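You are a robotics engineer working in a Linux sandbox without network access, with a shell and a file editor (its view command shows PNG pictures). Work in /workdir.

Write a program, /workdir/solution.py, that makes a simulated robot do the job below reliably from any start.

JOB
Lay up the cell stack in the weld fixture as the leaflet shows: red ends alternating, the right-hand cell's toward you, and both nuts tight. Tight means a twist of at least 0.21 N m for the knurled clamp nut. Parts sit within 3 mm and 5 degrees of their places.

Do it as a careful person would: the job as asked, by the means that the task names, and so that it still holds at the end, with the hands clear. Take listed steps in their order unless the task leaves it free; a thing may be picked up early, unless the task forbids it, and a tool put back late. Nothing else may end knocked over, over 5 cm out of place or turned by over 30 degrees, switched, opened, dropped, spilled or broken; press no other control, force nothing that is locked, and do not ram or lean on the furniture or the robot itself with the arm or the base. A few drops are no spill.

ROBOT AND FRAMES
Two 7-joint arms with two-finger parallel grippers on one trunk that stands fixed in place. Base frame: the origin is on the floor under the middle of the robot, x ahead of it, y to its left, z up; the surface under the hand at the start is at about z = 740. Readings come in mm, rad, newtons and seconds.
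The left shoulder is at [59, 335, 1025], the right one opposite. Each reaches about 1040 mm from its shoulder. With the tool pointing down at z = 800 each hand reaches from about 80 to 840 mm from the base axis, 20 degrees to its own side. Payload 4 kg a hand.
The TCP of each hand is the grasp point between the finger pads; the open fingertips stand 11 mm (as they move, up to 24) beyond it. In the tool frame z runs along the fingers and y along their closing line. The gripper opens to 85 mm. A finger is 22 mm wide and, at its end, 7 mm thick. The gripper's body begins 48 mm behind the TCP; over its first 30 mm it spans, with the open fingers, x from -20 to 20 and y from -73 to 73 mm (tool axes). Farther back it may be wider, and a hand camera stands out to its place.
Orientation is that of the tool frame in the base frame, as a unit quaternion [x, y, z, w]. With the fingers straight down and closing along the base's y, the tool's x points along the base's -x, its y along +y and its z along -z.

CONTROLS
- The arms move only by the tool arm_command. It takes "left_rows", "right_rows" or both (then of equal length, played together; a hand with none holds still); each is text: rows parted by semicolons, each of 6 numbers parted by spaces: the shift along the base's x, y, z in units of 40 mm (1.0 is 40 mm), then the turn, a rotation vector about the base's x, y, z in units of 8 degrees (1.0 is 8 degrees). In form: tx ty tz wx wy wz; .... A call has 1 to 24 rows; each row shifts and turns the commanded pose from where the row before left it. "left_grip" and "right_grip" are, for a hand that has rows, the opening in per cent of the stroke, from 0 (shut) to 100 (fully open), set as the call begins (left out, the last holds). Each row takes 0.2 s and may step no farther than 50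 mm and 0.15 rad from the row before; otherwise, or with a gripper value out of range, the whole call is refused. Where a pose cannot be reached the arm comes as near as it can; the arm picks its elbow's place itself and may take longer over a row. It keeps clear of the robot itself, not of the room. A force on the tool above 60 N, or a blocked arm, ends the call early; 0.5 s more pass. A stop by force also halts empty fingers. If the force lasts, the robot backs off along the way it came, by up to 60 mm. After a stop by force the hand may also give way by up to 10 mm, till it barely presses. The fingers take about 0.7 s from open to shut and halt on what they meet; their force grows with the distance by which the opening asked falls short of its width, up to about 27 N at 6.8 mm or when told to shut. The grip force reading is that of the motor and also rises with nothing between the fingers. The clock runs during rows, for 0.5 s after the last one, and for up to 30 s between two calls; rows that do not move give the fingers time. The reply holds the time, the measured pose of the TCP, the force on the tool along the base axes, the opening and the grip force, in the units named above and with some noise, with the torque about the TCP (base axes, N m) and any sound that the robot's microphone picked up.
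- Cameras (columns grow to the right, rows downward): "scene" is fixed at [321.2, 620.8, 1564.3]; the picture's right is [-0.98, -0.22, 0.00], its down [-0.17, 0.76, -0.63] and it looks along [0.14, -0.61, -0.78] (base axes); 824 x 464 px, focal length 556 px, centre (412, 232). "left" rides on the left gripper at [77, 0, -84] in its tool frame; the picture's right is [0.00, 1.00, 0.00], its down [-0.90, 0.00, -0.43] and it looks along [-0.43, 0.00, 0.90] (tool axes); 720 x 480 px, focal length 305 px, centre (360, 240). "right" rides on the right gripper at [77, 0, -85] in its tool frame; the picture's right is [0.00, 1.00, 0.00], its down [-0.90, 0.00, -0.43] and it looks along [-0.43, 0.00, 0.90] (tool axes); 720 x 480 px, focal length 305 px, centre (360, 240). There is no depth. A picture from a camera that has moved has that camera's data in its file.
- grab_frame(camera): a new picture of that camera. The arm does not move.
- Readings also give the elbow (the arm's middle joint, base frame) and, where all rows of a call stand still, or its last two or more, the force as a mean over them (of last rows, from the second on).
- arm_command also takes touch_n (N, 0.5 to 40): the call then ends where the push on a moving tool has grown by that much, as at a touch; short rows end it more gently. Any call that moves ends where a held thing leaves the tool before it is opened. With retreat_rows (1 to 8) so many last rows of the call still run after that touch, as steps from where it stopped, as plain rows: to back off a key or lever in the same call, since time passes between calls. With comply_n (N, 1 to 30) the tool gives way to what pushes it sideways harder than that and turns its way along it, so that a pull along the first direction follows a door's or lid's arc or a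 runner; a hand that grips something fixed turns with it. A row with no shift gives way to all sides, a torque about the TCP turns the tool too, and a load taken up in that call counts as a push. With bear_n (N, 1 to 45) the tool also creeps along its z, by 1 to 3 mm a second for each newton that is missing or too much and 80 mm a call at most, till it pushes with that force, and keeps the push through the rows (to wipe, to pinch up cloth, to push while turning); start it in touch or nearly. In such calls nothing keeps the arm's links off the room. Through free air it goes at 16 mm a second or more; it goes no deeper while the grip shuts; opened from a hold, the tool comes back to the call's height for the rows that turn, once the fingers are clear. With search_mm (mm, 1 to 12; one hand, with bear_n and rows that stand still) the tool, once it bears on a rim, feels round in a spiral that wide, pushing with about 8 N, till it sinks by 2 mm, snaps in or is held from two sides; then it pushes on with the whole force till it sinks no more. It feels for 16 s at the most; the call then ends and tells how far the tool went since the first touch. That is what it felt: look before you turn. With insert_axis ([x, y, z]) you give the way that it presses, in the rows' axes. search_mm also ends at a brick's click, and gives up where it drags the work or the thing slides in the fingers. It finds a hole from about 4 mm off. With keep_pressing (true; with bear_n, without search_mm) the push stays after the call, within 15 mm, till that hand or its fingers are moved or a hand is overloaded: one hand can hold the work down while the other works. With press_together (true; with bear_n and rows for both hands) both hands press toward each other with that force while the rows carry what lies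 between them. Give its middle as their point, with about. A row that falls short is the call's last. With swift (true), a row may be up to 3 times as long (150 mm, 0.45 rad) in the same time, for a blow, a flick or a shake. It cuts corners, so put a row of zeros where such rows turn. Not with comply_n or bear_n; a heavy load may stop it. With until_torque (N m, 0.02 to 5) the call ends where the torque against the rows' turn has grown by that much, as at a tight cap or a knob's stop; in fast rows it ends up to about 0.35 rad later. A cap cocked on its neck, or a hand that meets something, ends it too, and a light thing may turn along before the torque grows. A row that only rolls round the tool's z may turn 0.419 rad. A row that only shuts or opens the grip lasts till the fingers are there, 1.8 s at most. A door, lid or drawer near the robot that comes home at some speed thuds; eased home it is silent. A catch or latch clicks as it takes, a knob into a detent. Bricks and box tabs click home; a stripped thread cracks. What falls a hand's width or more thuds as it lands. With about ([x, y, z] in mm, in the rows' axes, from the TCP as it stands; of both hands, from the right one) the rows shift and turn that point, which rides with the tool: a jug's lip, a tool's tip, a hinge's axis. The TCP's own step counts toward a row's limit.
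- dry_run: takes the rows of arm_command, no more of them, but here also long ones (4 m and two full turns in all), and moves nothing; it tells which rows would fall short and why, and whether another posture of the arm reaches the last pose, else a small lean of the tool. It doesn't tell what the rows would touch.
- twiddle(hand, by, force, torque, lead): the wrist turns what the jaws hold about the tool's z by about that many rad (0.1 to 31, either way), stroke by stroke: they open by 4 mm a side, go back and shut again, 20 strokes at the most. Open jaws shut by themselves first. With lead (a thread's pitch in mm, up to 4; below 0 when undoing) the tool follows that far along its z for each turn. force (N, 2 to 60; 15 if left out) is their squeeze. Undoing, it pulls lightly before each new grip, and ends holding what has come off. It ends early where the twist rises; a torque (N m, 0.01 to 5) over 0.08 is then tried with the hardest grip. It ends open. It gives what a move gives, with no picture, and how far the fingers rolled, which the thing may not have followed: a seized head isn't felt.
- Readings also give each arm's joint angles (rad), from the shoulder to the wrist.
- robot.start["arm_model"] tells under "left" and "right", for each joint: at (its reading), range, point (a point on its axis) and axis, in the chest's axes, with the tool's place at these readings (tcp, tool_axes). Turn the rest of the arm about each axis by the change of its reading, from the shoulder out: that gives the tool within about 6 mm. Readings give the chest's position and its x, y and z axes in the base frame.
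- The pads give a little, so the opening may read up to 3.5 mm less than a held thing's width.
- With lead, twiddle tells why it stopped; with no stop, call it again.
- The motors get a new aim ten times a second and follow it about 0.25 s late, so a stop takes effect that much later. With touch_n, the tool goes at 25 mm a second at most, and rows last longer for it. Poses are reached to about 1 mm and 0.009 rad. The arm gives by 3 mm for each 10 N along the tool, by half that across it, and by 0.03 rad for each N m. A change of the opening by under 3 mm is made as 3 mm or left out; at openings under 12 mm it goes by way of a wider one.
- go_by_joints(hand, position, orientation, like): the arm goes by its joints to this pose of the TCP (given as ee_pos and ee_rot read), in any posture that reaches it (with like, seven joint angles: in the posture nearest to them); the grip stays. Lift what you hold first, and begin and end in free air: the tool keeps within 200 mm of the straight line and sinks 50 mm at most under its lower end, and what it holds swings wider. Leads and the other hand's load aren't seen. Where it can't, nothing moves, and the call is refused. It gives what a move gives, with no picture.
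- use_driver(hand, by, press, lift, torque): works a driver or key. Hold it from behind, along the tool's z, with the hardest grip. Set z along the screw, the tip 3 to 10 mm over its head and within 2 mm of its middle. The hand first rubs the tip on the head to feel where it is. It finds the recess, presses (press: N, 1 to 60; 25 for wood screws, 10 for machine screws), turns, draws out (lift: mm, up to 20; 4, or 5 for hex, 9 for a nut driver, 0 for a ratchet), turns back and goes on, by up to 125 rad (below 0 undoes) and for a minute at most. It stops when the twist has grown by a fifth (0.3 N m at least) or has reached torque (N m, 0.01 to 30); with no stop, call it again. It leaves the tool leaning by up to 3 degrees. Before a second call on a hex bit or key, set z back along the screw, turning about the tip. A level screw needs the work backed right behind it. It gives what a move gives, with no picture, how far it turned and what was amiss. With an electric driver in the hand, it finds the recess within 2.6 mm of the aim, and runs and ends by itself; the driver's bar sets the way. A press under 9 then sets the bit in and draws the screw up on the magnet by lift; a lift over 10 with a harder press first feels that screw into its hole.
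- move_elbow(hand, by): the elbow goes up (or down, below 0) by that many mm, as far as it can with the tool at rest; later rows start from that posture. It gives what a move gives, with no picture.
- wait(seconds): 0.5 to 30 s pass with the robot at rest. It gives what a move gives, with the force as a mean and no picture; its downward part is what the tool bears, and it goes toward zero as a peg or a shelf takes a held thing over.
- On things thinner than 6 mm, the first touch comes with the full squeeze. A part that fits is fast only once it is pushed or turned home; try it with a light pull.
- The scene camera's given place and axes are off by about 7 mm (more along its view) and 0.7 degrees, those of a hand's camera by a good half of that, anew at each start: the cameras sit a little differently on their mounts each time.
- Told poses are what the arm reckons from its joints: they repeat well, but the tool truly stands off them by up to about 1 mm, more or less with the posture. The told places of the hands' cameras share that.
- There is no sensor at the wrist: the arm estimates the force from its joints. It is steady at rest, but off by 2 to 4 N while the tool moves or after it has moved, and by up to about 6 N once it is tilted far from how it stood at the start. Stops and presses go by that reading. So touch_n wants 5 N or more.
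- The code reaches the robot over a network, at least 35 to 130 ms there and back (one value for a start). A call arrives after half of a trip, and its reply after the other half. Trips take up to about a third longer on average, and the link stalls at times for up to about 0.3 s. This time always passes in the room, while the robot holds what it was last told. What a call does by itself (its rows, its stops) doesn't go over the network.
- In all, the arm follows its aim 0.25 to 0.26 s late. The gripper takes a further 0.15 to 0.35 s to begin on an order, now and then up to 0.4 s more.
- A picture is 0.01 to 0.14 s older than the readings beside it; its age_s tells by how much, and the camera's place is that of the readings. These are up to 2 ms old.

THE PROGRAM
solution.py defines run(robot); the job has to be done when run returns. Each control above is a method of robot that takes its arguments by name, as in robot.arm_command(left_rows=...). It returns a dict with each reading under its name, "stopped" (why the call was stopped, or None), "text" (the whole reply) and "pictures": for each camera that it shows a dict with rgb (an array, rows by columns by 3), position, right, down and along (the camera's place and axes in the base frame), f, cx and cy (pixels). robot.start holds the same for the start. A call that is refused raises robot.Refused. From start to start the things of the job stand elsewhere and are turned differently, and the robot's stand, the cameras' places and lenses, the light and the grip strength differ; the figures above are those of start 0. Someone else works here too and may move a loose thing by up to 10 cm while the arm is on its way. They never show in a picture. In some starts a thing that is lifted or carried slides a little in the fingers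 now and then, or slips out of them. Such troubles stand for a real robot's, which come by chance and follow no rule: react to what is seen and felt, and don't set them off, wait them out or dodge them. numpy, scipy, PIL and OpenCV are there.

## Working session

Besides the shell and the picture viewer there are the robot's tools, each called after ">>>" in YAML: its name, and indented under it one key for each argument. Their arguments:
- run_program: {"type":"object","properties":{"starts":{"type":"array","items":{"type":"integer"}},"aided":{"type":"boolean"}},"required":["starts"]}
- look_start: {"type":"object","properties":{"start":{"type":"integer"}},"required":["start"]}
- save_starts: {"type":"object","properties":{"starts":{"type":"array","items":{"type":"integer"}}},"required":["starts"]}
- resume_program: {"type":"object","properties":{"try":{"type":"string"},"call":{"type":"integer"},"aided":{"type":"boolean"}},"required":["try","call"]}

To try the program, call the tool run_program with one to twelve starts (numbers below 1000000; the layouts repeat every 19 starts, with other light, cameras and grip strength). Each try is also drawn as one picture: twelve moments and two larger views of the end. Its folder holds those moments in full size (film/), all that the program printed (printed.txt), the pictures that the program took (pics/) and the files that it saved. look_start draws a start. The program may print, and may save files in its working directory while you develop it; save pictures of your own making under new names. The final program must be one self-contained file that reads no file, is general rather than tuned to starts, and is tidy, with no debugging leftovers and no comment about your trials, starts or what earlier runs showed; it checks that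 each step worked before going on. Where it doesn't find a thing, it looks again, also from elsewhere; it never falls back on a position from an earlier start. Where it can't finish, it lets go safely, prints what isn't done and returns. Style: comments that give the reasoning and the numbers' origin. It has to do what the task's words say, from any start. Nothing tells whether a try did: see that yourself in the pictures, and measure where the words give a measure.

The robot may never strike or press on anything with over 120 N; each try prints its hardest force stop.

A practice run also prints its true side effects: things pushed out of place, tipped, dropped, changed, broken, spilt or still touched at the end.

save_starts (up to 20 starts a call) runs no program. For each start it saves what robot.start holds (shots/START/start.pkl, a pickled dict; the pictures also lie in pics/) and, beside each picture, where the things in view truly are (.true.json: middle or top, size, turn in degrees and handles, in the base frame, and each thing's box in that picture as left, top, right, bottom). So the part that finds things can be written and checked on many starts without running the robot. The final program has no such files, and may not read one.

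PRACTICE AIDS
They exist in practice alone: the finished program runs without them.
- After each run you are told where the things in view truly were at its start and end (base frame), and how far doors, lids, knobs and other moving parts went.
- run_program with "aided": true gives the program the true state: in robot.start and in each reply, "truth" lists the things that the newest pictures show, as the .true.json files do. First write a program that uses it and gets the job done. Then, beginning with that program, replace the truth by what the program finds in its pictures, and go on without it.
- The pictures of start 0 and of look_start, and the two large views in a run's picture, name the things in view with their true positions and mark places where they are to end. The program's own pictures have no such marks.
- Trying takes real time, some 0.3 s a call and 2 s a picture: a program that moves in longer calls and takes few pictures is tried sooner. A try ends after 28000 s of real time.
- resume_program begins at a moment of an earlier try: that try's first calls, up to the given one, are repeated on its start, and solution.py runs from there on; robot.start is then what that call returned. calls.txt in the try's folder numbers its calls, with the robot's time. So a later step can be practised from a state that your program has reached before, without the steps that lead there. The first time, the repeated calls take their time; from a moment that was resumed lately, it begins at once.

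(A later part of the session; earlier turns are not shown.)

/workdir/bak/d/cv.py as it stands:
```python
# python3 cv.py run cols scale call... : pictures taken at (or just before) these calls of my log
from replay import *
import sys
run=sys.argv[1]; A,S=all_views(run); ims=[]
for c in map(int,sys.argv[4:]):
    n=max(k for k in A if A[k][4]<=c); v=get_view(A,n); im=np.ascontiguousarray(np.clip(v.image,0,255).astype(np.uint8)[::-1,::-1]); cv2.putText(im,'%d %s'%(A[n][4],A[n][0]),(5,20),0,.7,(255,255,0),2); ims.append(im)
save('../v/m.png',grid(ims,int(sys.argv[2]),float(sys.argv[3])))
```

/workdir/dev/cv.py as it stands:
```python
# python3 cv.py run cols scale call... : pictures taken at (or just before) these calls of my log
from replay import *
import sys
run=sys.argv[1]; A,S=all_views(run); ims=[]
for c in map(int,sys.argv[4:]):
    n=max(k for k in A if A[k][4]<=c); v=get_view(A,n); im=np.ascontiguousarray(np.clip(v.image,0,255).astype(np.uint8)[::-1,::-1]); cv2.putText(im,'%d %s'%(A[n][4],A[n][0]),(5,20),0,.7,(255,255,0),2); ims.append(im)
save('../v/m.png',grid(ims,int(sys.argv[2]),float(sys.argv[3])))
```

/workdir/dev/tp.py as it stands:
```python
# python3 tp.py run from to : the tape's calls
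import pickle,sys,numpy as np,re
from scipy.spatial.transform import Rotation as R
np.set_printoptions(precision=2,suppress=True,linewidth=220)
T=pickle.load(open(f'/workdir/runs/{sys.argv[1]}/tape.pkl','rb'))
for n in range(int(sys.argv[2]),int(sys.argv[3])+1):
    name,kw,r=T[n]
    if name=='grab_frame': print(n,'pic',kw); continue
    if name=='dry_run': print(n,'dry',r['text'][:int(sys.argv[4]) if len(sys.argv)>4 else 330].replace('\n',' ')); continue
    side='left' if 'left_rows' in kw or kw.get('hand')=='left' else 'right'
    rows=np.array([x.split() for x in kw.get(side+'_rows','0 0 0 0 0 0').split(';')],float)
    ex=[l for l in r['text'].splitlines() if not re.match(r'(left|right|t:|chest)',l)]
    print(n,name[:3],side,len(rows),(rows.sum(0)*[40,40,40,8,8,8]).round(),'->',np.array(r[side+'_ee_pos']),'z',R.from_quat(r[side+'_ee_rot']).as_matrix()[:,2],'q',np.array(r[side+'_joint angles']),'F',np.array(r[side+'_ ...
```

>>> run_program:
  starts: [100,112,116,33,34,35]
  aided: true

```text
start 100: the program ran to its end; ended at 617 s after 300 calls; force stops 0; side effects: none; picture: runs/028_start100/film.png
truly, at the start (base frame, mm): prismatic cell middle [582.0, 192.0, 793.0], turned -90.0 degrees; prismatic cell middle [582.0, 134.0, 793.0], turned -90.0 degrees; prismatic cell middle [582.0, 76.0, 793.0], turned -90.0 degrees; prismatic cell middle [582.0, 18.0, 793.0], turned -90.0 degrees; pressure plate middle [592.0, -345.0, 788.0], turned -90.0 degrees; pressure plate middle [592.0, -505.0, 788.0], turned -90.0 degrees; insulating separator middle [592.0, -384.0, 786.0], turned -90.0 degrees; insulating separator middle [592.0, -426.0, 786.0], turned -90.0 degrees; insulating separator middle [592.0, -464.0, 786.0],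 turned -90.0 degrees; busbar carrier middle [391.0, -421.0, 753.0], turned -90.0 degrees; bridge busbar middle [443.0, 142.0, 750.0], turned -132.0 degrees; bridge busbar middle [362.0, -94.0, 750.0], turned -87.0 degrees; bridge busbar middle [437.0, -6.0, 750.0], turned -115.0 degrees; black pole lug middle [371.0, 43.0, 751.0], turned 101.0 degrees; red pole lug middle [708.0, -114.0, 751.0], turned -172.0 degrees; knurled clamp nut middle [358.0, -31.0, 748.0], turned -91.0 degrees
truly, at the end (base frame, mm): prismatic cell middle [582.0, 192.0, 793.0], turned -90.0 degrees; prismatic cell middle [582.0, 134.0, 793.0], turned -90.0 degrees; prismatic cell middle [582.0, 76.0, 793.0], turned -90.0 degrees; prismatic cell middle [582.0, 18.0, 793.0], turned -90.0 degrees; pressure plate middle [547.0, -229.0, 796.0], turned -90.0 degrees; pressure plate middle [547.0, -102.0, 796.0], turned -90.0 degrees; insulating separator middle [547.0, -135.0, 794.0], turned -90.0 degrees; insulating separator middle [548.0, -195.0, 794.0], turned -90.0 degrees; insulating separator middle [548.0, -165.0, 794.0], turned 90.0 degrees; busbar carrier middle [391.0, -421.0, 753.0], turned -90.0 degrees; bridge busbar middle [443.0, 142.0, 750.0], turned -132.0 degrees; bridge busbar middle [362.0, -94.0, 750.0], turned -87.0 degrees; bridge busbar middle [437.0, -6.0, 750.0], turned -115.0 degrees; black pole lug middle [371.0, 43.0, 751.0], turned 101.0 degrees; red pole lug middle [708.0, -114.0, 751.0], turned -172.0 degrees; knurled clamp nut middle [358.0, -31.0, 748.0], turned -91.0 degrees
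Trouble: the separator slipped out of the fingers
Trouble: the separator slipped out of the fingers
Trouble: the pressure plate slipped out of the fingers
Not in place: cell 3 from the right, cell 1 from the right, cell 2 from the right, cell 4 from the right, carrier, left nut, right nut, far left bridge, far right bridge, near bridge, black lug, red lug

start 112: the program ran to its end; ended at 660 s after 314 calls; force stops 0; side effects: none; picture: runs/028_start112/film.png
truly, at the start (base frame, mm): prismatic cell middle [426.0, 279.0, 787.0], turned -64.0 degrees; prismatic cell middle [482.0, 134.0, 793.0], turned -90.0 degrees; prismatic cell middle [482.0, 76.0, 793.0], turned -90.0 degrees; prismatic cell middle [482.0, 18.0, 793.0], turned -90.0 degrees; pressure plate middle [492.0, -345.0, 788.0], turned -90.0 degrees; pressure plate middle [492.0, -505.0, 788.0], turned -90.0 degrees; insulating separator middle [492.0, -384.0, 786.0], turned -90.0 degrees; insulating separator middle [492.0, -426.0, 786.0], turned -90.0 degrees; insulating separator middle [492.0, -464.0, 786.0], turned -90.0 degrees; busbar carrier middle [289.0, -408.0, 753.0], turned -91.0 degrees; bridge busbar middle [299.0, 175.0, 750.0], turned -67.0 degrees; bridge busbar middle [249.0, 58.0, 750.0], turned 82.0 degrees; bridge busbar middle [343.0, 17.0, 750.0], turned 66.0 degrees; black pole lug middle [616.0, 66.0, 751.0], turned 14.0 degrees; red pole lug middle [599.0, -167.0, 751.0], turned 68.0 degrees; knurled clamp nut middle [287.0, -130.0, 748.0], turned -161.0 degrees
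truly, at the end (base frame, mm): prismatic cell middle [426.0, 279.0, 787.0], turned -64.0 degrees; prismatic cell middle [482.0, 134.0, 793.0], turned -90.0 degrees; prismatic cell middle [482.0, 76.0, 793.0], turned -90.0 degrees; prismatic cell middle [482.0, 18.0, 793.0], turned -90.0 degrees; pressure plate middle [447.0, -101.0, 796.0], turned -90.0 degrees; pressure plate middle [447.0, -228.0, 796.0], turned -90.0 degrees; insulating separator middle [447.0, -195.0, 794.0], turned -90.0 degrees; insulating separator middle [448.0, -165.0, 794.0], turned -90.0 degrees; insulating separator middle [448.0, -135.0, 794.0], turned 90.0 degrees; busbar carrier middle [289.0, -408.0, 753.0], turned -91.0 degrees; bridge busbar middle [299.0, 175.0, 750.0], turned -67.0 degrees; bridge busbar middle [249.0, 58.0, 750.0], turned 82.0 degrees; bridge busbar middle [343.0, 17.0, 750.0], turned 66.0 degrees; black pole lug middle [616.0, 66.0, 751.0], turned 14.0 degrees; red pole lug middle [599.0, -167.0, 751.0], turned 68.0 degrees; knurled clamp nut middle [287.0, -130.0, 748.0], turned -161.0 degrees
Trouble: the separator slipped out of the fingers
Trouble: the separator slipped out of the fingers
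Trouble: the pressure plate slipped out of the fingers
Not in place: cell 3 from the right, cell 1 from the right, cell 2 from the right, cell 4 from the right, carrier, left nut, right nut, far left bridge, far right bridge, near bridge, black lug, red lug

start 116: the program ran to its end; ended at 819 s after 371 calls; force stops 0; side effects: none; picture: runs/028_start116/film.png
truly, at the start (base frame, mm): prismatic cell middle [600.0, 392.0, 787.0], turned -77.0 degrees; prismatic cell middle [682.0, 234.0, 793.0], turned -90.0 degrees; prismatic cell middle [682.0, 176.0, 793.0], turned -90.0 degrees; prismatic cell middle [667.0, 74.0, 787.0], turned -90.0 degrees; pressure plate middle [692.0, -245.0, 788.0], turned -90.0 degrees; pressure plate middle [692.0, -405.0, 788.0], turned -90.0 degrees; insulating separator middle [692.0, -283.0, 786.0], turned -90.0 degrees; insulating separator middle [692.0, -326.0, 786.0], turned -90.0 degrees; insulating separator middle [692.0, -363.0, 786.0], turned -90.0 degrees; busbar carrier middle [495.0, -438.0, 753.0], turned -102.0 degrees; bridge busbar middle [524.0, 96.0, 750.0], turned -120.0 degrees; bridge busbar middle [466.0, 41.0, 750.0], turned 85.0 degrees; bridge busbar middle [786.0, -96.0, 750.0], turned 145.0 degrees; black pole lug middle [497.0, 201.0, 751.0], turned -24.0 degrees; red pole lug middle [455.0, 125.0, 751.0], turned -40.0 degrees; knurled clamp nut middle [515.0, -36.0, 748.0], turned -140.0 degrees
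truly, at the end (base frame, mm): prismatic cell middle [600.0, 392.0, 787.0], turned -77.0 degrees; prismatic cell middle [682.0, 234.0, 793.0], turned -90.0 degrees; prismatic cell middle [682.0, 176.0, 793.0], turned -90.0 degrees; prismatic cell middle [667.0, 74.0, 787.0], turned -90.0 degrees; pressure plate middle [646.0, -2.0, 796.0], turned -90.0 degrees; pressure plate middle [646.0, -128.0, 796.0], turned -90.0 degrees; insulating separator middle [646.0, -95.0, 794.0], turned -90.0 degrees; insulating separator middle [646.0, -65.0, 794.0], turned -90.0 degrees; insulating separator middle [647.0, -35.0, 794.0], turned -90.0 degrees; busbar carrier middle [495.0, -438.0, 753.0], turned -102.0 degrees; bridge busbar middle [448.0, -65.0, 750.0], turned 180.0 degrees; knurled clamp nut middle [464.0, -132.0, 748.0], turned 78.0 degrees
Trouble: the separator slipped out of the fingers
Trouble: the separator slipped out of the fingers
Trouble: the pressure plate slipped out of the fingers
Trouble: the right plate does not sit right
Not in place: cell 3 from the right, cell 1 from the right, cell 2 from the right, cell 4 from the right, carrier, left nut, right nut, far left bridge, far right bridge, near bridge, black lug, red lug

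start 33: the program ran to its end; ended at 1656 s after 655 calls; force stops 0; side effects: none; picture: runs/028_start33/film.png
truly, at the start (base frame, mm): prismatic cell middle [394.0, 267.0, 787.0], turned -91.0 degrees; prismatic cell middle [582.0, 234.0, 793.0], turned -90.0 degrees; prismatic cell middle [582.0, 176.0, 793.0], turned -90.0 degrees; prismatic cell middle [582.0, 118.0, 793.0], turned -90.0 degrees; pressure plate middle [592.0, -245.0, 788.0], turned -90.0 degrees; pressure plate middle [592.0, -405.0, 788.0], turned -90.0 degrees; insulating separator middle [592.0, -284.0, 786.0], turned -90.0 degrees; insulating separator middle [592.0, -326.0, 786.0], turned -90.0 degrees; insulating separator middle [592.0, -364.0, 786.0], turned -90.0 degrees; busbar carrier middle [416.0, -391.0, 753.0], turned -91.0 degrees; bridge busbar middle [348.0, 70.0, 750.0], turned -126.0 degrees; bridge busbar middle [702.0, 383.0, 750.0], turned 176.0 degrees; bridge busbar middle [419.0, 119.0, 750.0], turned 35.0 degrees; black pole lug middle [424.0, 215.0, 751.0], turned -22.0 degrees; red pole lug middle [404.0, -9.0, 751.0], turned -177.0 degrees; knurled clamp nut middle [381.0, -84.0, 748.0], turned 112.0 degrees
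truly, at the end (base frame, mm): prismatic cell middle [394.0, 267.0, 787.0], turned -91.0 degrees; prismatic cell middle [582.0, 176.0, 793.0], turned -90.0 degrees; prismatic cell middle [582.0, 118.0, 793.0], turned -90.0 degrees; pressure plate middle [547.0, -1.0, 796.0], turned -90.0 degrees; pressure plate middle [547.0, -128.0, 796.0], turned -90.0 degrees; insulating separator middle [547.0, -95.0, 794.0], turned -90.0 degrees; insulating separator middle [547.0, -35.0, 794.0], turned -90.0 degrees; insulating separator middle [547.0, -65.0, 794.0], turned -90.0 degrees; busbar carrier middle [416.0, -391.0, 753.0], turned -91.0 degrees; bridge busbar middle [348.0, 70.0, 750.0], turned -126.0 degrees; bridge busbar middle [419.0, 119.0, 750.0], turned 35.0 degrees; black pole lug middle [424.0, 215.0, 751.0], turned -22.0 degrees; red pole lug middle [404.0, -9.0, 751.0], turned -177.0 degrees; knurled clamp nut middle [381.0, -84.0, 748.0], turned 112.0 degrees; knurled clamp nut middle [381.0, -193.0, 748.0], turned -175.0 degrees; hex key middle [572.0, 615.0, 796.0], turned 0.0 degrees
Trouble: the separator slipped out of the fingers
Trouble: the separator slipped out of the fingers
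Trouble: the pressure plate slipped out of the fingers
Trouble: the left plate did not go in
Trouble: the pressure plate slipped out of the fingers
Not in place: cell 3 from the right, cell 1 from the right, cell 2 from the right, cell 4 from the right, carrier, left nut, right nut, far left bridge, far right bridge, near bridge, black lug, red lug

start 34: the program ran to its end; ended at 288 s after 92 calls; force stops 0; side effects: st sheet1 is still touched; picture: runs/028_start34/film.png
truly, at the start (base frame, mm): prismatic cell middle [510.0, 474.0, 791.0], turned -15.0 degrees; prismatic cell middle [482.0, 334.0, 793.0], turned -90.0 degrees; prismatic cell middle [482.0, 276.0, 793.0], turned -90.0 degrees; prismatic cell middle [482.0, 218.0, 793.0], turned -90.0 degrees; pressure plate middle [492.0, -145.0, 788.0], turned -90.0 degrees; pressure plate middle [492.0, -305.0, 788.0], turned -90.0 degrees; insulating separator middle [492.0, -184.0, 786.0], turned -90.0 degrees; insulating separator middle [492.0, -226.0, 786.0], turned -90.0 degrees; insulating separator middle [492.0, -264.0, 786.0], turned -90.0 degrees; busbar carrier middle [312.0, -161.0, 753.0], turned 94.0 degrees; bridge busbar middle [332.0, 370.0, 750.0], turned -1.0 degrees; bridge busbar middle [274.0, 140.0, 750.0], turned 134.0 degrees; bridge busbar middle [291.0, 248.0, 750.0], turned 113.0 degrees; black pole lug middle [590.0, 93.0, 751.0], turned 86.0 degrees; red pole lug middle [359.0, 297.0, 751.0], turned -10.0 degrees; knurled clamp nut middle [326.0, 46.0, 748.0], turned -22.0 degrees
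truly, at the end (base frame, mm): prismatic cell middle [510.0, 474.0, 791.0], turned -15.0 degrees; prismatic cell middle [482.0, 334.0, 793.0], turned -90.0 degrees; prismatic cell middle [482.0, 276.0, 793.0], turned -90.0 degrees; prismatic cell middle [482.0, 218.0, 793.0], turned -90.0 degrees; pressure plate middle [492.0, -145.0, 788.0], turned -90.0 degrees; pressure plate middle [492.0, -305.0, 788.0], turned -90.0 degrees; insulating separator middle [492.0, -183.0, 786.0], turned -90.0 degrees; insulating separator middle [492.0, -202.0, 979.0], turned -90.0 degrees; insulating separator middle [492.0, -264.0, 786.0], turned -90.0 degrees; busbar carrier middle [312.0, -161.0, 753.0], turned 94.0 degrees; bridge busbar middle [332.0, 370.0, 750.0], turned -1.0 degrees; bridge busbar middle [274.0, 140.0, 750.0], turned 134.0 degrees; bridge busbar middle [291.0, 248.0, 750.0], turned 113.0 degrees; black pole lug middle [590.0, 93.0, 751.0], turned 86.0 degrees; red pole lug middle [359.0, 297.0, 751.0], turned -10.0 degrees; knurled clamp nut middle [326.0, 46.0, 748.0], turned -22.0 degrees
Trouble: the separator slipped out of the fingers
Trouble: it found no way there; nothing moved
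Giving up: it found no way there; nothing moved
Not in place: middle separator, left separator, right separator, left plate, right plate, cell 3 from the right, cell 1 from the right, cell 2 from the right, cell 4 from the right, carrier, left nut, right nut, far left bridge, far right bridge, near bridge, black lug, red lug

start 35: the program ran to its end; ended at 485 s after 274 calls; force stops 0; side effects: none; picture: runs/028_start35/film.png
truly, at the start (base frame, mm): prismatic cell middle [582.0, 292.0, 793.0], turned -90.0 degrees; prismatic cell middle [582.0, 234.0, 793.0], turned -90.0 degrees; prismatic cell middle [582.0, 176.0, 793.0], turned -90.0 degrees; prismatic cell middle [582.0, 118.0, 793.0], turned -90.0 degrees; pressure plate middle [592.0, -245.0, 788.0], turned -90.0 degrees; pressure plate middle [592.0, -405.0, 788.0], turned -90.0 degrees; insulating separator middle [592.0, -284.0, 786.0], turned -90.0 degrees; insulating separator middle [592.0, -326.0, 786.0], turned -90.0 degrees; insulating separator middle [592.0, -364.0, 786.0], turned -90.0 degrees; busbar carrier middle [403.0, -344.0, 753.0], turned -92.0 degrees; bridge busbar middle [677.0, 350.0, 750.0], turned 119.0 degrees; bridge busbar middle [363.0, 132.0, 750.0], turned 75.0 degrees; bridge busbar middle [456.0, 319.0, 750.0], turned 104.0 degrees; black pole lug middle [707.0, -75.0, 751.0], turned 20.0 degrees; red pole lug middle [356.0, -153.0, 751.0], turned 103.0 degrees; knurled clamp nut middle [372.0, -29.0, 748.0], turned 78.0 degrees
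truly, at the end (base frame, mm): prismatic cell middle [582.0, 292.0, 793.0], turned -90.0 degrees; prismatic cell middle [582.0, 234.0, 793.0], turned -90.0 degrees; prismatic cell middle [582.0, 176.0, 793.0], turned -90.0 degrees; pressure plate middle [547.0, -128.0, 796.0], turned -90.0 degrees; insulating separator middle [547.0, -64.0, 794.0], turned -90.0 degrees; busbar carrier middle [403.0, -344.0, 753.0], turned -92.0 degrees; bridge busbar middle [363.0, 132.0, 750.0], turned 75.0 degrees; bridge busbar middle [456.0, 319.0, 750.0], turned 104.0 degrees; black pole lug middle [707.0, -75.0, 751.0], turned 20.0 degrees; red pole lug middle [356.0, -153.0, 751.0], turned 103.0 degrees; knurled clamp nut middle [372.0, -29.0, 748.0], turned 78.0 degrees; knurled clamp nut middle [426.0, -166.0, 748.0], turned -152.0 degrees
Trouble: the separator slipped out of the fingers
Trouble: the separator slipped out of the fingers
Trouble: the pressure plate slipped out of the fingers
Not in place: cell 3 from the right, cell 1 from the right, cell 2 from the right, cell 4 from the right, carrier, left nut, right nut, far left bridge, far right bridge, near bridge, black lug, red lug
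```

```bash
cd /workdir/runs; grep -v "  new\|spot\|  rack\|calibrated" 028_start34/log.txt | cut -c1-220 | tail -32; cd ../dev; python3 tp.py 028_start34 84 92 2>&1| cut -c1-330
```

```text
[42 123s] middle separator   right cost 0.4 place side [ 0  0 80  0  0  0] w 3 depth 22.0 lean 18 (490.62 -224.99 745.17 | 1.72 0.04 -0.16) -> (446.60 34.74 754.00 | 0.00 0.00 -0.21)
[44 127s]   inspect True (1.13 0.59 -0.12 | 0.13 -0.14 -0.04)
[47 131s]   hover [0.71 0.76] 1.0 (0.01 -0.07 -0.10 | 0.01 -0.02 0.07) (491.76 -224.47 744.96 | 1.87 -0.12 -0.13)
[50 136s]   gripped 3.3 15.8 [ 2.1 -0.4  0.4] (-0.39 -0.23 -0.00 | -0.02 -0.06 -0.08)
[52 140s] INJECT drop separator 0 11
[53 141s]    !! arm_command None ['heard: thud']
[54 142s] TROUBLE the separator slipped out of the fingers
[63 171s]   sighting separator [ 488.27 -153.33  740.  ] 0.24 (519.02 -225.91 769.99 | 36.75 -0.09 179.77) TRUTH [([492.0, -183.0, 786.0], 4, -90.0), ([492.0, -202.0, 801.0], 37, -90.0), ([492.0, -264.0, 786.0], 2, -90.0
[72 223s]   sighting separator [ 519.17 -201.98  740.  ] 0.44 (491.31 -226.24 768.89 | 36.62 -0.09 179.83) TRUTH (array([0.57, 0.38, 0.01]), 37, -90.0)
[74 257s] middle separator RESCUE RELAY left cost 9.9 lift side [80  0 16  0 90  0] w 3 depth 18.0 lean 45 (491.31 -226.24 768.89 | 36.62 -0.09 179.83) -> (429.70 11.36 943.95 | -20.76 -15.48 95.78)
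[78 272s]   hover [0.59 0.7  0.72 0.73 0.24] 0.74 (0.01 0.29 0.12 | 0.15 -0.01 -0.05) (491.30 -226.40 769.15 | 36.77 -0.07 179.78)
[80 276s]   way False (0.16 -0.09 -0.30 | -0.02 0.32 0.24) [-0.8  0.9  2.6]
[81 277s]   gripped 3.3 15.3 [-0.2 -0.5  3.6] (0.32 0.55 -0.17 | -0.07 0.24 0.07)
[83 281s]   TRUTH lifted off [ 0.33 -0.6  -0.29] tilt 37 mine 36.7
[83 281s]   meeting (429.69 11.44 943.98 | -20.77 -15.59 95.82) place side [ 0  0 80  0  0  0] w 3 depth 22.0 lean 12 [410.69  85.33 996.24 -29.16 -18.26  84.86] [ 402.55  -15.56 1018.63   29.16  -18.26 -264.86]
[85 283s]   UNTWIST left [ 70.99  37.47  -2.41 110.01 111.21  37.3  171.89] [ 404.97 -206.46  918.3   -28.6   -47.59 -164.6 ] separator
[86 285s]   SHORT left [ 404.97 -206.46 1080.    -28.6   -47.59  195.4 ] (-60.80 -62.92 60.41 | -0.10 0.02 0.05) [103.71  37.18  46.18 108.92  96.72   9.11 176.59]
[86 285s] REFUSED go_by_joints it found no way there; nothing moved
[86 285s] TROUBLE it found no way there; nothing moved
[86 285s]   UNTWIST left [103.71  37.18  46.18 108.92  96.72   9.11 176.59] [ 404.87 -207.16  973.67  -28.7   -47.63 -164.67] separator
[87 286s]   SHORT left [ 404.87 -207.16 1080.    -28.7   -47.63  195.33] (-60.47 -64.02 60.30 | 0.14 0.05 -0.06) [103.59  37.18  46.12 108.92  96.77   9.11 176.53]
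[87 286s] REFUSED go_by_joints it found no way there; nothing moved
[88 287s]   UNTWIST left [103.59  37.18  46.12 108.92  96.77   9.11 176.53] [ 405.07 -206.86  973.27  -28.53  -47.65 -164.55] separator
[89 288s]   SHORT left [ 405.07 -206.86 1080.    -28.53  -47.65  195.45] (-60.72 -63.69 60.39 | 0.00 0.00 -0.00) [103.59  37.18  46.12 108.92  96.77   9.11 176.53]
[89 288s] REFUSED go_by_joints it found no way there; nothing moved
[89 288s] real time 470 cpu 156
84 dry every row is in reach
85 arm left 5 [ 0.  0. 73.  0.  0.  0.] -> [ 404.4 -206.8  918.8] z [ 0.71 -0.42 -0.57] q [ 1.24  0.65 -0.04  1.92  1.94  0.65  3.  ] F [ 1.5  1.4 -0.2] el [ 148.   90. 1359.] 
86 arm left 8 [  0.   0. 162.   0.   0.   0.] -> [ 404.1 -206.6  973.5] z [ 0.71 -0.43 -0.56] q [1.81 0.65 0.81 1.9  1.69 0.16 3.08] F [-0.7  1.4  1. ] el [   6.   77. 1357.] 
Traceback (most recent call last):
  File "/workdir/dev/tp.py", line 12, in <module>
    ex=[l for l in r['text'].splitlines() if not re.match(r'(left|right|t:|chest)',l)]
                   ~^^^^^^^^
TypeError: string indices must be integers, not 'str'
```

```bash
cd /workdir/runs; grep -v "  new\|spot\|  rack\|calibrated\|anchor\|  held\|hover\|inspect\|gripped" 028_start33/log.txt | cut -c1-190 | tail -130
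```

```text
[38 102s] middle separator   right cost 0.4 place side [ 0  0 80  0  0  0] w 3 depth 22.0 lean 18 (590.66 -283.82 744.99 | -1.53 -0.21 0.27) -> (545.40 -64.32 754.00 | 0.00 0.00 0.21)
[47 117s] INJECT drop separator 0 7
[49 120s] TROUBLE the separator slipped out of the fingers
[59 149s] middle separator   right cost 0.9 place side [  0   0  80   0   0 180] w 3 depth 22.0 lean 18 (591.19 -324.23 745.50 | 1.62 -0.29 0.30) -> (545.40 -64.32 754.00 | 0.00 0.00 0.21)
[69 170s] INJECT drop separator 4 7
[72 174s] TROUBLE the separator slipped out of the fingers
[81 198s] middle separator   right cost 0.9 place side [  0   0  80   0   0 180] w 3 depth 22.0 lean 18 (590.53 -364.23 744.55 | -1.84 0.06 0.13) -> (545.40 -64.32 754.00 | 0.00 0.00 0.21)
[95 226s]   in hand (-0.52 -0.11 -0.09 | -0.01 0.16 0.14) w 2.8
[95 226s]   TRUTH gauge off [ -0.71   0.27 -10.86] tilt 0 mine 0.1
[100 233s]   fed True short 0 (0.08 0.44 10.05 | -0.11 -0.23 -0.07) [-1.5 -2.2  2.2]
[100 233s]   CAUGHT
[108 252s]   side 0.65
[108 252s]   witness (1.05 0.63 -9.57 | 0.06 0.32 -0.02) TRUTH (array([ 1.56,  0.15, -1.26]), 0, -90.0)
[108 252s]   TRUTH witness off [-1.56 -0.14 -1.27] tilt 0 mine 0.4
[112 256s]   in hand (-0.01 -0.08 -0.03 | -0.01 -0.05 0.09) w 2.8
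[112 256s]   TRUTH gauge off [-1.92 -0.06 -0.54] tilt 1 mine 0.3
[117 263s]   fed False short 0 (0.07 0.58 0.72 | 0.25 -0.05 -0.14) [-3.6 -3.1  7.5]
[124 271s]   seated [0.69 0.73] 0.71 (0.00 0.40 -1.13 | -0.04 0.05 0.10) [0.71 0.7  0.41 0.35 0.26 0.15 0.16 0.13]
[125 271s] left separator   right cost 4.5 place side [ 0  0 80  0  0  0] w 3 depth 22.0 lean 24 (595.84 -324.38 744.98 | -2.63 0.14 0.22) -> (545.30 -33.99 754.00 | 0.00 0.00 0.21)
[139 296s]   in hand (0.09 -0.05 -0.03 | -0.01 -0.10 0.05) w 2.8
[139 296s]   TRUTH gauge off [ 1.72 -0.3   0.68] tilt 1 mine 0.4
[148 305s]   fed False short 0 (0.34 0.16 -1.34 | -0.23 -0.05 -0.45) [-0.6 -4.   5.4]
[155 314s]   seated [0.72 0.74] 0.73 (0.37 -0.12 -1.76 | 0.01 -0.17 -0.19) [0.73 0.71 0.39 0.37 0.19 0.17 0.19 0.19]
[156 314s] right separator   right cost 4.6 place side [  0   0  80   0   0 180] w 3 depth 22.0 lean 18 (589.30 -284.64 745.36 | 0.15 -0.06 -0.08) -> (545.51 -94.65 754.00 | 0.00 0.00 0.21)
[170 338s]   in hand (0.02 -0.05 -0.01 | -0.02 -0.02 0.05) w 2.8
[170 338s]   TRUTH gauge off [-1.31  0.91  1.52] tilt 0 mine 0.1
[179 346s]   fed False short 0 (-0.38 -0.18 -1.41 | 0.00 0.09 -0.04) [-0.5 -2.2  4.5]
[186 354s]   seated [0.71 0.7 ] 0.71 (-0.56 -0.55 -1.75 | -0.07 0.50 0.05) [0.71 0.67 0.48 0.38 0.34 0.19 0.16 0.17]
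[187 354s] left plate   right cost 3.1 place side [ 0  0 84  0  0  0] w 8 depth 11.5 lean 18 (590.92 -244.82 745.15 | -0.58 -0.09 0.16) -> (545.18 -0.92 754.00 | 0.00 0.00 0.21)
[199 377s] INJECT drop pressure plate 0 5
[201 380s] TROUBLE the pressure plate slipped out of the fingers
[210 402s]   sighting pressure plate [580.42  -0.24 740.  ] 0.09 (714.69 36.08 811.74 | 36.33 -64.00 -26.79) TRUTH [([567.0, 5.0, 817.0], 36, -88.0), ([592.0, -405.0, 788.0], 0, -90.0)]
[243 518s]   sighting pressure plate [462.  28. 740.] 0.2 (588.14 17.56 776.88 | -10.22 -20.72 13.86) TRUTH (array([ -5.25, -16.27,   1.69]), 36, -88.0)
[252 570s]   sighting pressure plate [572.25  21.27 740.  ] 0.13 (573.58 23.95 773.86 | 4.20 19.04 -165.56) TRUTH (array([  7.33, -18.53,   3.78]), 36, -88.0)
[262 623s]   sighting pressure plate [ 590. -260.  740.] 0.16 (802.18 -424.94 804.43 | -67.92 40.17 9.24) TRUTH [([567.0, 5.0, 817.0], 36, -88.0), ([592.0, -405.0, 788.0], 0, -90.0)]
[275 678s]   sighting pressure plate [ 805.96 -385.13  740.  ] 0.18 (887.96 -413.60 754.36 | -24.34 -6.76 89.16) TRUTH [([567.0, 5.0, 817.0], 36, -88.0), ([592.0, -405.0, 788.0], 0, -90.0)]
[285 732s]   sighting pressure plate [ 614. -132.  740.] 0.08 (679.12 68.62 762.45 | 52.96 -17.55 -12.93) TRUTH [([567.0, 5.0, 817.0], 36, -88.0), ([592.0, -405.0, 788.0], 0, -90.0)]
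[315 833s]   sighting pressure plate [618.  40. 740.] 0.1 (565.16 17.58 751.12 | -5.75 -2.05 12.24) TRUTH [([567.0, 5.0, 817.0], 36, -88.0), ([592.0, -405.0, 788.0], 0, -90.0)]
[324 885s]   sighting pressure plate [ 606. -116.  740.] 0.06 (707.08 53.02 768.36 | -49.08 17.19 152.11) TRUTH [([567.0, 5.0, 817.0], 36, -88.0), ([592.0, -405.0, 788.0], 0, -90.0)]
[334 939s]   sighting pressure plate [ 590. -304.  740.] 0.22 (801.78 -401.43 834.25 | -34.70 -24.58 -125.48) TRUTH [([567.0, 5.0, 817.0], 36, -88.0), ([592.0, -405.0, 788.0], 0, -90.0)]
[347 992s]   sighting pressure plate [ 829.42 -403.6   740.  ] 0.17 (946.98 -341.87 801.73 | 82.84 -2.32 -5.58) TRUTH [([567.0, 5.0, 817.0], 36, -88.0), ([592.0, -405.0, 788.0], 0, -90.0)]
[348 992s] left plate   right cost 4.5 place side [  0   0  84   0   0 180] w 8 depth 11.5 lean 12 (590.33 -404.32 743.23 | -0.13 0.54 0.15) -> (545.18 -0.92 754.00 | 0.00 0.00 0.21)
[362 1047s]   in hand (0.12 -0.06 0.10 | -0.02 0.13 0.08) w 8.0
[362 1047s]   TRUTH gauge off [-1.65  0.65  2.44] tilt 0 mine 0.0
[371 1054s]   fed True short 0 (1.07 -0.76 45.55 | -0.11 -0.24 -0.22) [-0.9 -6.4 -0.6]
[371 1054s]   CAUGHT
[379 1073s]   side 0.53
[379 1073s]   witness (0.24 0.25 1.15 | 0.06 0.23 0.01) TRUTH (array([1.65, 0.18, 0.75]), 0, -90.0)
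[379 1073s]   TRUTH witness off [-1.64 -0.19  0.75] tilt 0 mine 0.8
[382 1075s]   in hand (-0.23 -0.02 0.02 | 0.03 -0.14 -0.01) w 8.0
[382 1075s]   TRUTH gauge off [-1.07  1.02  0.46] tilt 0 mine 0.1
[391 1082s]   fed True short 0 (0.60 -0.09 47.29 | -0.12 0.19 -0.57) [-1.  -3.  -0.5]
[391 1082s]   CAUGHT
[396 1088s]   in hand (-0.13 -0.01 -0.32 | 0.03 0.24 -0.02) w 8.0
[396 1088s]   TRUTH gauge off [-1.16  0.47  0.35] tilt 0 mine 0.5
[405 1095s]   fed True short 0 (1.21 -0.23 47.07 | 0.02 -0.19 -0.59) [-1.2 -5.6  1.2]
[405 1095s]   CAUGHT
[410 1101s]   in hand (-0.17 0.02 -0.42 | 0.03 0.24 -0.06) w 8.0
[410 1101s]   TRUTH gauge off [-1.35  1.02  0.28] tilt 1 mine 0.5
[419 1108s]   fed True short 0 (1.94 -0.32 46.88 | 0.09 -0.26 -0.06) [ 2.  -5.3 -1. ]
[419 1108s]   CAUGHT
[427 1126s]   side 0.50 0.48 0.47 0.49 0.45 0.34 0.35 0.17 0.19 0.14 0.48 0.50 0.40 0.35 0.45 0.14 0.44 0.35 0.33 0.15 0.29 0.16 0.14 0.23 0.17 0.13 0.49 0.12 0.15 0.19 0.17 0.15 0.14 0.14 0
[427 1126s]   witness (0.16 0.18 -0.73 | 0.02 0.77 -0.02) TRUTH (array([ 0.77, -0.75,  1.26]), 1, -89.0)
[427 1126s]   TRUTH witness off [-0.76  0.75  1.26] tilt 1 mine 0.3
[431 1131s]   in hand (0.06 0.01 0.02 | 0.04 -0.12 -0.06) w 8.0
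[431 1131s]   TRUTH gauge off [-1.48  0.96  1.26] tilt 1 mine 0.0
[440 1139s]   fed True short 0 (1.11 0.32 46.46 | -0.01 -0.27 -0.16) [-0.5 -5.3  0.2]
[440 1139s]   CAUGHT
[445 1144s]   in hand (-0.16 0.07 -0.96 | 0.02 1.10 -0.10) w 8.0
[445 1144s]   TRUTH gauge off [-1.15  1.24  1.24] tilt 1 mine 1.0
[454 1152s]   fed True short 0 (0.12 -0.96 46.95 | 0.06 0.03 -0.48) [ 0.9 -3.6 -3.1]
[454 1152s]   CAUGHT
[459 1157s]   in hand (0.08 0.05 -0.02 | 0.02 -0.04 -0.06) w 8.0
[459 1157s]   TRUTH gauge off [-0.96  1.42  0.36] tilt 1 mine 0.5
[464 1162s]   fed True short 0 (-0.43 -0.98 41.49 | -0.03 -0.19 -0.15) [-0.4 -4.5 -2.7]
[464 1162s]   CAUGHT
[469 1168s]   in hand (0.82 0.05 -1.13 | 0.01 7.12 -0.03) w 8.0
[469 1168s]   TRUTH gauge off [-1.6   0.72 -0.6 ] tilt 7 mine 7.1
[478 1176s]   fed True short 0 (-0.21 1.68 47.68 | 0.41 0.24 -0.17) [-1.  -2.8 -2.1]
[478 1176s]   CAUGHT
[479 1177s] TROUBLE the left plate did not go in
[483 1184s]   in hand (-0.00 0.03 -0.00 | 0.00 -0.02 0.05) w 8.0
[483 1184s]   TRUTH gauge off [-2.78  1.11  0.09] tilt 2 mine 0.5
[485 1189s]   set down (-0.59 0.04 3.44 | 0.17 0.15 0.03) [-1.7  0.2 -0.5]
[488 1192s] left plate   right cost 7.1 place side [ 0  0 84  0  0  0] w 8 depth 19.5 lean 36 (590.50 -404.67 743.64 | -0.21 0.34 0.23) -> (545.18 -0.92 754.00 | 0.00 0.00 0.21)
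[501 1223s]    !! arm_command stopped in row 5 (right hand): the held thing left the tool; the commanded pose is now the measured one []
[501 1223s] TROUBLE the pressure plate slipped out of the fingers
[513 1254s]   sighting pressure plate [ 590.98 -403.92  740.  ] 0.2 (847.41 -425.91 799.43 | -53.74 -22.43 114.39) TRUTH [([555.0, 6.0, 816.0], 33, -89.0), ([592.0, -405.0, 788.0], 0, -90.0)
[526 1311s]   sighting pressure plate [ 820.64 -448.39  740.  ] 0.16 (910.53 -550.60 801.80 | 82.24 4.37 177.40) TRUTH [([555.0, 6.0, 816.0], 33, -89.0), ([592.0, -405.0, 788.0], 0, -90.0)]
[559 1428s]   sighting pressure plate [462.  28. 740.] 0.22 (574.71 20.75 774.32 | -5.32 -18.16 9.97) TRUTH (array([ -6.28, -16.32,   2.17]), 33, -89.0)
[568 1481s]   sighting pressure plate [561.28  22.32 740.  ] 0.31 (568.87 -10.41 780.21 | -27.39 -19.29 10.46) TRUTH (array([ 1.66, -0.25,  0.8 ]), 33, -89.0)
[570 1515s] left plate RESCUE  right cost 1.9 place side [-32   0  84   0   0   0] w 8 depth 18.0 lean 0 (568.87 -10.41 780.21 | -27.39 -19.29 10.46) -> (545.18 -0.92 754.00 | 0.00 0.00 0.21
[575 1524s]   way False (-0.68 0.46 0.18 | 0.04 0.17 0.10) [-2.2  0.4  1.7]
[578 1529s]   TRUTH lifted off [ 1.67 -0.66  0.12] tilt 33 mine 32.8
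[586 1549s]   side 0.56
[586 1549s]   witness (0.53 -0.47 -0.19 | -0.07 3.30 -0.02) TRUTH (array([1.25, 0.27, 0.98]), 4, -90.0)
[586 1549s]   TRUTH witness off [1.19 0.28 1.05] tilt 4 mine 3.3
[590 1552s]   in hand (0.12 -0.04 0.10 | 0.01 0.12 0.02) w 8.0
[590 1552s]   TRUTH gauge off [ 0.92 -0.84 -0.1 ] tilt 1 mine 0.2
[595 1559s]   fed False short 0 (0.81 0.09 -0.26 | -0.17 -0.39 0.04) [-0.3 -2.3  2. ]
[602 1568s]   seated [0.52 0.59] 0.55 (1.24 -0.00 -2.17 | 0.00 -0.64 0.13) [0.55 0.51 0.48 0.27 0.22 0.25 0.29 0.21]
[603 1568s] right plate   right cost 9.6 place side [  0   0  84   0   0 180] w 8 depth 11.5 lean 18 (590.21 -404.66 744.84 | -0.02 0.33 -0.04) -> (545.63 -127.72 754.00 | 0.00 0.00 0.21)
[617 1592s]   in hand (0.21 -0.06 0.07 | 0.01 0.06 0.01) w 8.0
[617 1592s]   TRUTH gauge off [-1.16  0.22  0.63] tilt 0 mine 0.1
[622 1598s]   fed False short 0 (0.51 -0.08 -1.03 | 0.08 0.05 -0.32) [-2.1 -1.9  2.8]
[629 1607s]   seated [0.56 0.48] 0.52 (0.12 -0.35 -1.73 | -0.10 -0.04 -0.09) [0.52 0.5  0.46 0.4  0.33 0.23 0.27 0.3 ]
[633 1611s]   seated [0.57 0.44] 0.51 (-0.00 -0.55 -2.19 | -0.20 0.31 -0.12) [0.51 0.5  0.49 0.34 0.25 0.27 0.31 0.29]
[638 1621s]   seated [0.56 0.59] 0.58 (0.40 -0.23 -1.25 | 0.01 -0.17 0.22) [0.57 0.55 0.51 0.2  0.19 0.23 0.23 0.25]
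[643 1630s]   seated [0.7  0.66] 0.68 (0.31 -0.23 -0.78 | -0.10 -0.14 0.07) [0.68 0.67 0.66 0.41 0.39 0.21 0.17 0.17]
[648 1640s]   seated [0.74 0.7 ] 0.72 (-0.36 -0.46 -0.97 | 0.02 0.29 0.07) [0.72 0.71 0.69 0.36 0.18 0.21 0.23 0.17]
[653 1650s]   seated [0.71 0.68] 0.7 (0.16 0.22 -1.23 | -0.07 0.24 0.08) [0.7  0.68 0.4  0.35 0.29 0.19 0.19 0.19]
[655 1656s] real time 1693 cpu 608
```

```bash
cd /workdir/dev; cat p65*.py; python3 cv.py 028_start33 2 1.0 204 206 208 210
```

```text
# ---------------------------------------------------------------- finding a thing that has fallen

MAT = Shape()
MAT.solid((-2000, -2000, 0), (2000, 2000, BENCH_Z))


class Clues:
    """What one picture says about a missing thing. A pixel of one of its colours counts 1 for
    it, but only 0.2 if what is known to be there has that colour too. Any other counts -1, save
    those of another missing thing, and the fixture's floor as a steel plate mirrors it. The
    leaflet shows all the parts, so it counts for none."""

    def __init__(self, view, kind, bench):
        grid = np.stack(np.meshgrid(*[np.arange(1, n, 3) for n in view.size]), -1)
        eye, rays = view.camera[:3, 3], view.rays(grid.reshape(-1, 2))
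        bare = bench.is_bare(view.on_plane(grid.reshape(-1, 2), BENCH_Z))
        depths = [np.where(bare, 1e4, 2e4), np.where(bare, 2e4, 1e4)]
        depths += [other.meets(carry(inv(T), eye), rays @ T[:3, :3], 1.5) for other, T in bench.others()]
        floor = depths[2] * rays[:, 2] < BENCH_Z + FLOOR + 1 - eye[2]       # the fixture is the first thing
        depths.insert(2, np.where(floor, depths[2], np.inf))
        owner, self.depth = (np.float32(one).reshape(grid.shape[:2]).repeat(3, 0).repeat(3, 1)[:view.size[1], :view.size[0]]
                             for one in (np.argmin(depths, 0), np.min(depths, 0)))
        known = np.zeros_like(view.open)
        # Where the mat has not been seen, there may be any dull thing.
        for n, names in enumerate([('bench',), ('grey', 'dark'), ('slate',)] + [
                other.colours + ('yellow',) * (other is PLATE) for other, _ in bench.others()]):
            known = np.where(owner == n, np.max([view.colour(name) for name in names], 0), known)
        printed = np.isin(owner, [n for n, thing in enumerate(bench.things, 3) if thing.kind is LEAFLET])
        value = np.where(printed, 1, 2 - 0.8 * known / 255)
        excused = [other.colours[0] for other in bench.missing() if other is not kind] + ['slate'] * (kind is PLATE)
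        least = np.max([0 * view.open] + [view.colour(name) for name in excused], 0)
        self.worth = np.float32([(np.maximum(view.colour(name) * value, least) / 255 - 1) * view.open for name in kind.colours])
        self.obstacles = solids([(MAT, np.eye(4))] + [one for one in bench.others() if one[0] is not LEAFLET])
        # As a picture, the clues show the thing's outline and little else.
        self.view = copy.copy(view)
        self.view.image = cv2.GaussianBlur(np.maximum(self.worth.max(0), 0.2) * 100, (0, 0), 1)[..., None].repeat(3, 2)

    def at(self, points, colours):
        """The worth of points that have the colours of these numbers; 0 where they are hidden."""
        view = self.view
        seen = points @ np.float32(view.back[:3, :3].T) + np.float32(view.back[:3, 3])
        column, row = ((seen[..., i] / np.maximum(seen[..., 2], 1) * view.f + view.centre[i] + 0.5).astype(np.int32) for i in (0, 1))
        shown = (column > 0) & (column < view.size[0]) & (row > 0) & (row < view.size[1])
        column, row = column * shown, row * shown
        return self.worth[colours, row, column] * (shown & (seen[..., 2] < self.depth[row, column] + 4))


def cover(clues, kind, places, turns, strict):
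    """For each pose (of the thing's middle), the worth of the picture area that its skin covers.
    What speaks against it, and how deep it is in the bench or in other things, counts so many times."""
    colours, points, normals = (np.array(part) for part in zip(*kind.skin))
    colours = np.array([kind.colours.index(name) for name in colours])
    skin = np.float32(points - kind.height / 2 * Z) @ np.float32(turns.inv().as_matrix()) + np.float32(places[:, None])
    middle, _, half = (part[0] for part in solids([(kind, pose(-kind.height / 2 * Z))]))
    bulk = places + turns.apply(middle), turns.inv().as_matrix(), np.tile(half, (len(places), 1))
    total = strict * np.minimum(gaps(bulk, clues[0].obstacles, -2) + 2, 0) / 400
    for one in clues:
        sight, worth = one.view.camera[:3, 3] - places, one.at(skin, colours)
        area = np.maximum(turns.inv().apply(sight) @ normals.T, 0) / np.linalg.norm(sight, axis=1, keepdims=True)
        total = total + (np.where(worth < 0, strict * worth, worth) * area).mean(1) / len(clues)
    return total


def leaders(places, scores, count):
    """The numbers of the best few, of which no more than about a third are from one spot."""
    order = np.argsort(-scores)[:6 * count]
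    near = np.linalg.norm(places[order, None] - places[order], axis=2) < 40
    return order[np.argsort(np.tril(near, -1).sum(1) > count / 3, kind='stable')[:count]]


def fallen_guesses(clues, kind, near, radius):
    """Poses of any tilt at which a thing covers the most clues, best first. They are climbed
    toward from many random ones, set where the pictures agree on one of its colours."""
    chance = np.random.default_rng(0)
    places = near + chance.uniform((-radius, -radius, 2), (radius, radius, 130), (int(4 * radius ** 2), 3))
    votes = np.max([sum(one.at(np.float32(places), n) for one in clues) for n in range(len(kind.colours))], 0)
    places = np.tile(places[np.argsort(-votes)[:300]], (20, 1))
    turns = Rotation.random(len(places), chance)
    scores, size = cover(clues, kind, places, turns, 0.5), max(np.abs(point).max() for _, point, _ in kind.skin)
    for count, strict in zip(np.geomspace(400, 20, 30).astype(int), np.geomspace(0.5, 3, 30)):
        # Each pose is replaced by the best of a family of its own, which lie at all sorts of distances.
        family = leaders(places, scores, count)[:, None].repeat(2400 // count, 1)
        steps = np.geomspace(0.25, 0.005, family.size)[chance.permutation(family.size), None]
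        steps[::family.shape[1]] = 0
        places = places[family.ravel()] + chance.normal(0, 0.7 * size, (family.size, 3)) * steps
        turns = Rotation.from_rotvec(chance.normal(0, 1, (family.size, 3)) * steps) * turns[family.ravel()]
        scores = cover(clues, kind, places, turns, strict)
        best = scores.reshape(family.shape).argmax(1) + np.arange(count) * family.shape[1]
        places, turns, scores = places[best], turns[best], scores[best]
    return [nudge([*places[n], *turns[n].as_rotvec(degrees=True)]) @ pose(-kind.height / 2 * Z) for n in leaders(places, scores, 10)]


def tumbled_fit(views, kind, T, reach, others):
    """Fits a thing that may lie any way. Gives its pose and the share of its edges that are met."""
    middle = T @ pose((0, 0, kind.height / 2))
    turn = reach * (1 if kind.height > 24 else 4)
    T, _ = settle(views, kind, T, (reach, reach, reach, turn, turn, turn if kind.period else 1e-3), reach, others, middle)
    return T, edges_met(views, kind, T, others)


def fallen_sighting(views, kind, bench, near, radius):
    """The likeliest sighting of a missing thing that may lie any way: its score, and the thing."""
    clues, fits = [Clues(view, kind, bench) for view in views], []
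    middle, chance = pose(kind.height / 2 * Z), np.random.default_rng(0)

    def rate(start, reach):
        T, edges = tumbled_fit(views, kind, start, reach, bench.others())
        worth = cover(clues, kind, (T @ middle)[None, :3, 3], Rotation.from_matrix(T[None, :3, :3]), 1)[0]
        log('    ', round(edges, 2), round(worth, 2), bench.has_room(kind, T), show(T @ middle)) if VERBOSE else 0  # dbg
        fits.append((edges * max(worth, 0) ** 0.25 * (1 if bench.has_room(kind, T) else 0.4), T))
        fits.sort(key=lambda one: -one[0])

    for start in fallen_guesses(clues, kind, near, radius):
        rate(start, 3)
        rate(tumbled_fit([one.view for one in clues], kind, start, kind.height / 7, bench.others())[0], 3)
    # Colours leave the pose rather open where they are those of the background, so edges have to tell.
    for n in range(60):
        if not 0.05 < fits[0][0] < 0.45:
            break
        step = chance.normal(0, (*kind.height / np.array([5, 16, 12]), 8, 3, 3))
        rate(fits[n % 4][1] @ middle @ nudge(step) @ inv(middle), 3 + kind.height / 20)
    score, T = fits[0]
    # Sheets and nuts are the same either way up.
    thing = Thing(kind, T @ pose((0, 0, kind.height), roll=180) if kind in (*SHEETS, NUT) and T[2, 2] < 0 else T)
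    thing.views = views
    return score, thing


def hunches(views, kind, bench):
    """The three spots on the bench over which the pictures agree best on a missing thing's colour."""
    votes = np.zeros((3, *bench.bare.shape), np.float32)
    for view in views:
        clues = Clues(view, kind, bench)
        votes += [clues.at(np.float32(bench.GRID[:, :, 0] + z * Z), 0) for z in (10, 30, 60)]
    votes = cv2.GaussianBlur(np.maximum(votes.max(0), 0), (0, 0), kind.height / 25)
    for _ in range(3):
        spot = bench.GRID[np.unravel_index(votes.argmax(), votes.shape)][0]
        votes[np.linalg.norm(bench.GRID[:, :, 0] - spot, axis=2) < 120] = 0
        yield spot
```

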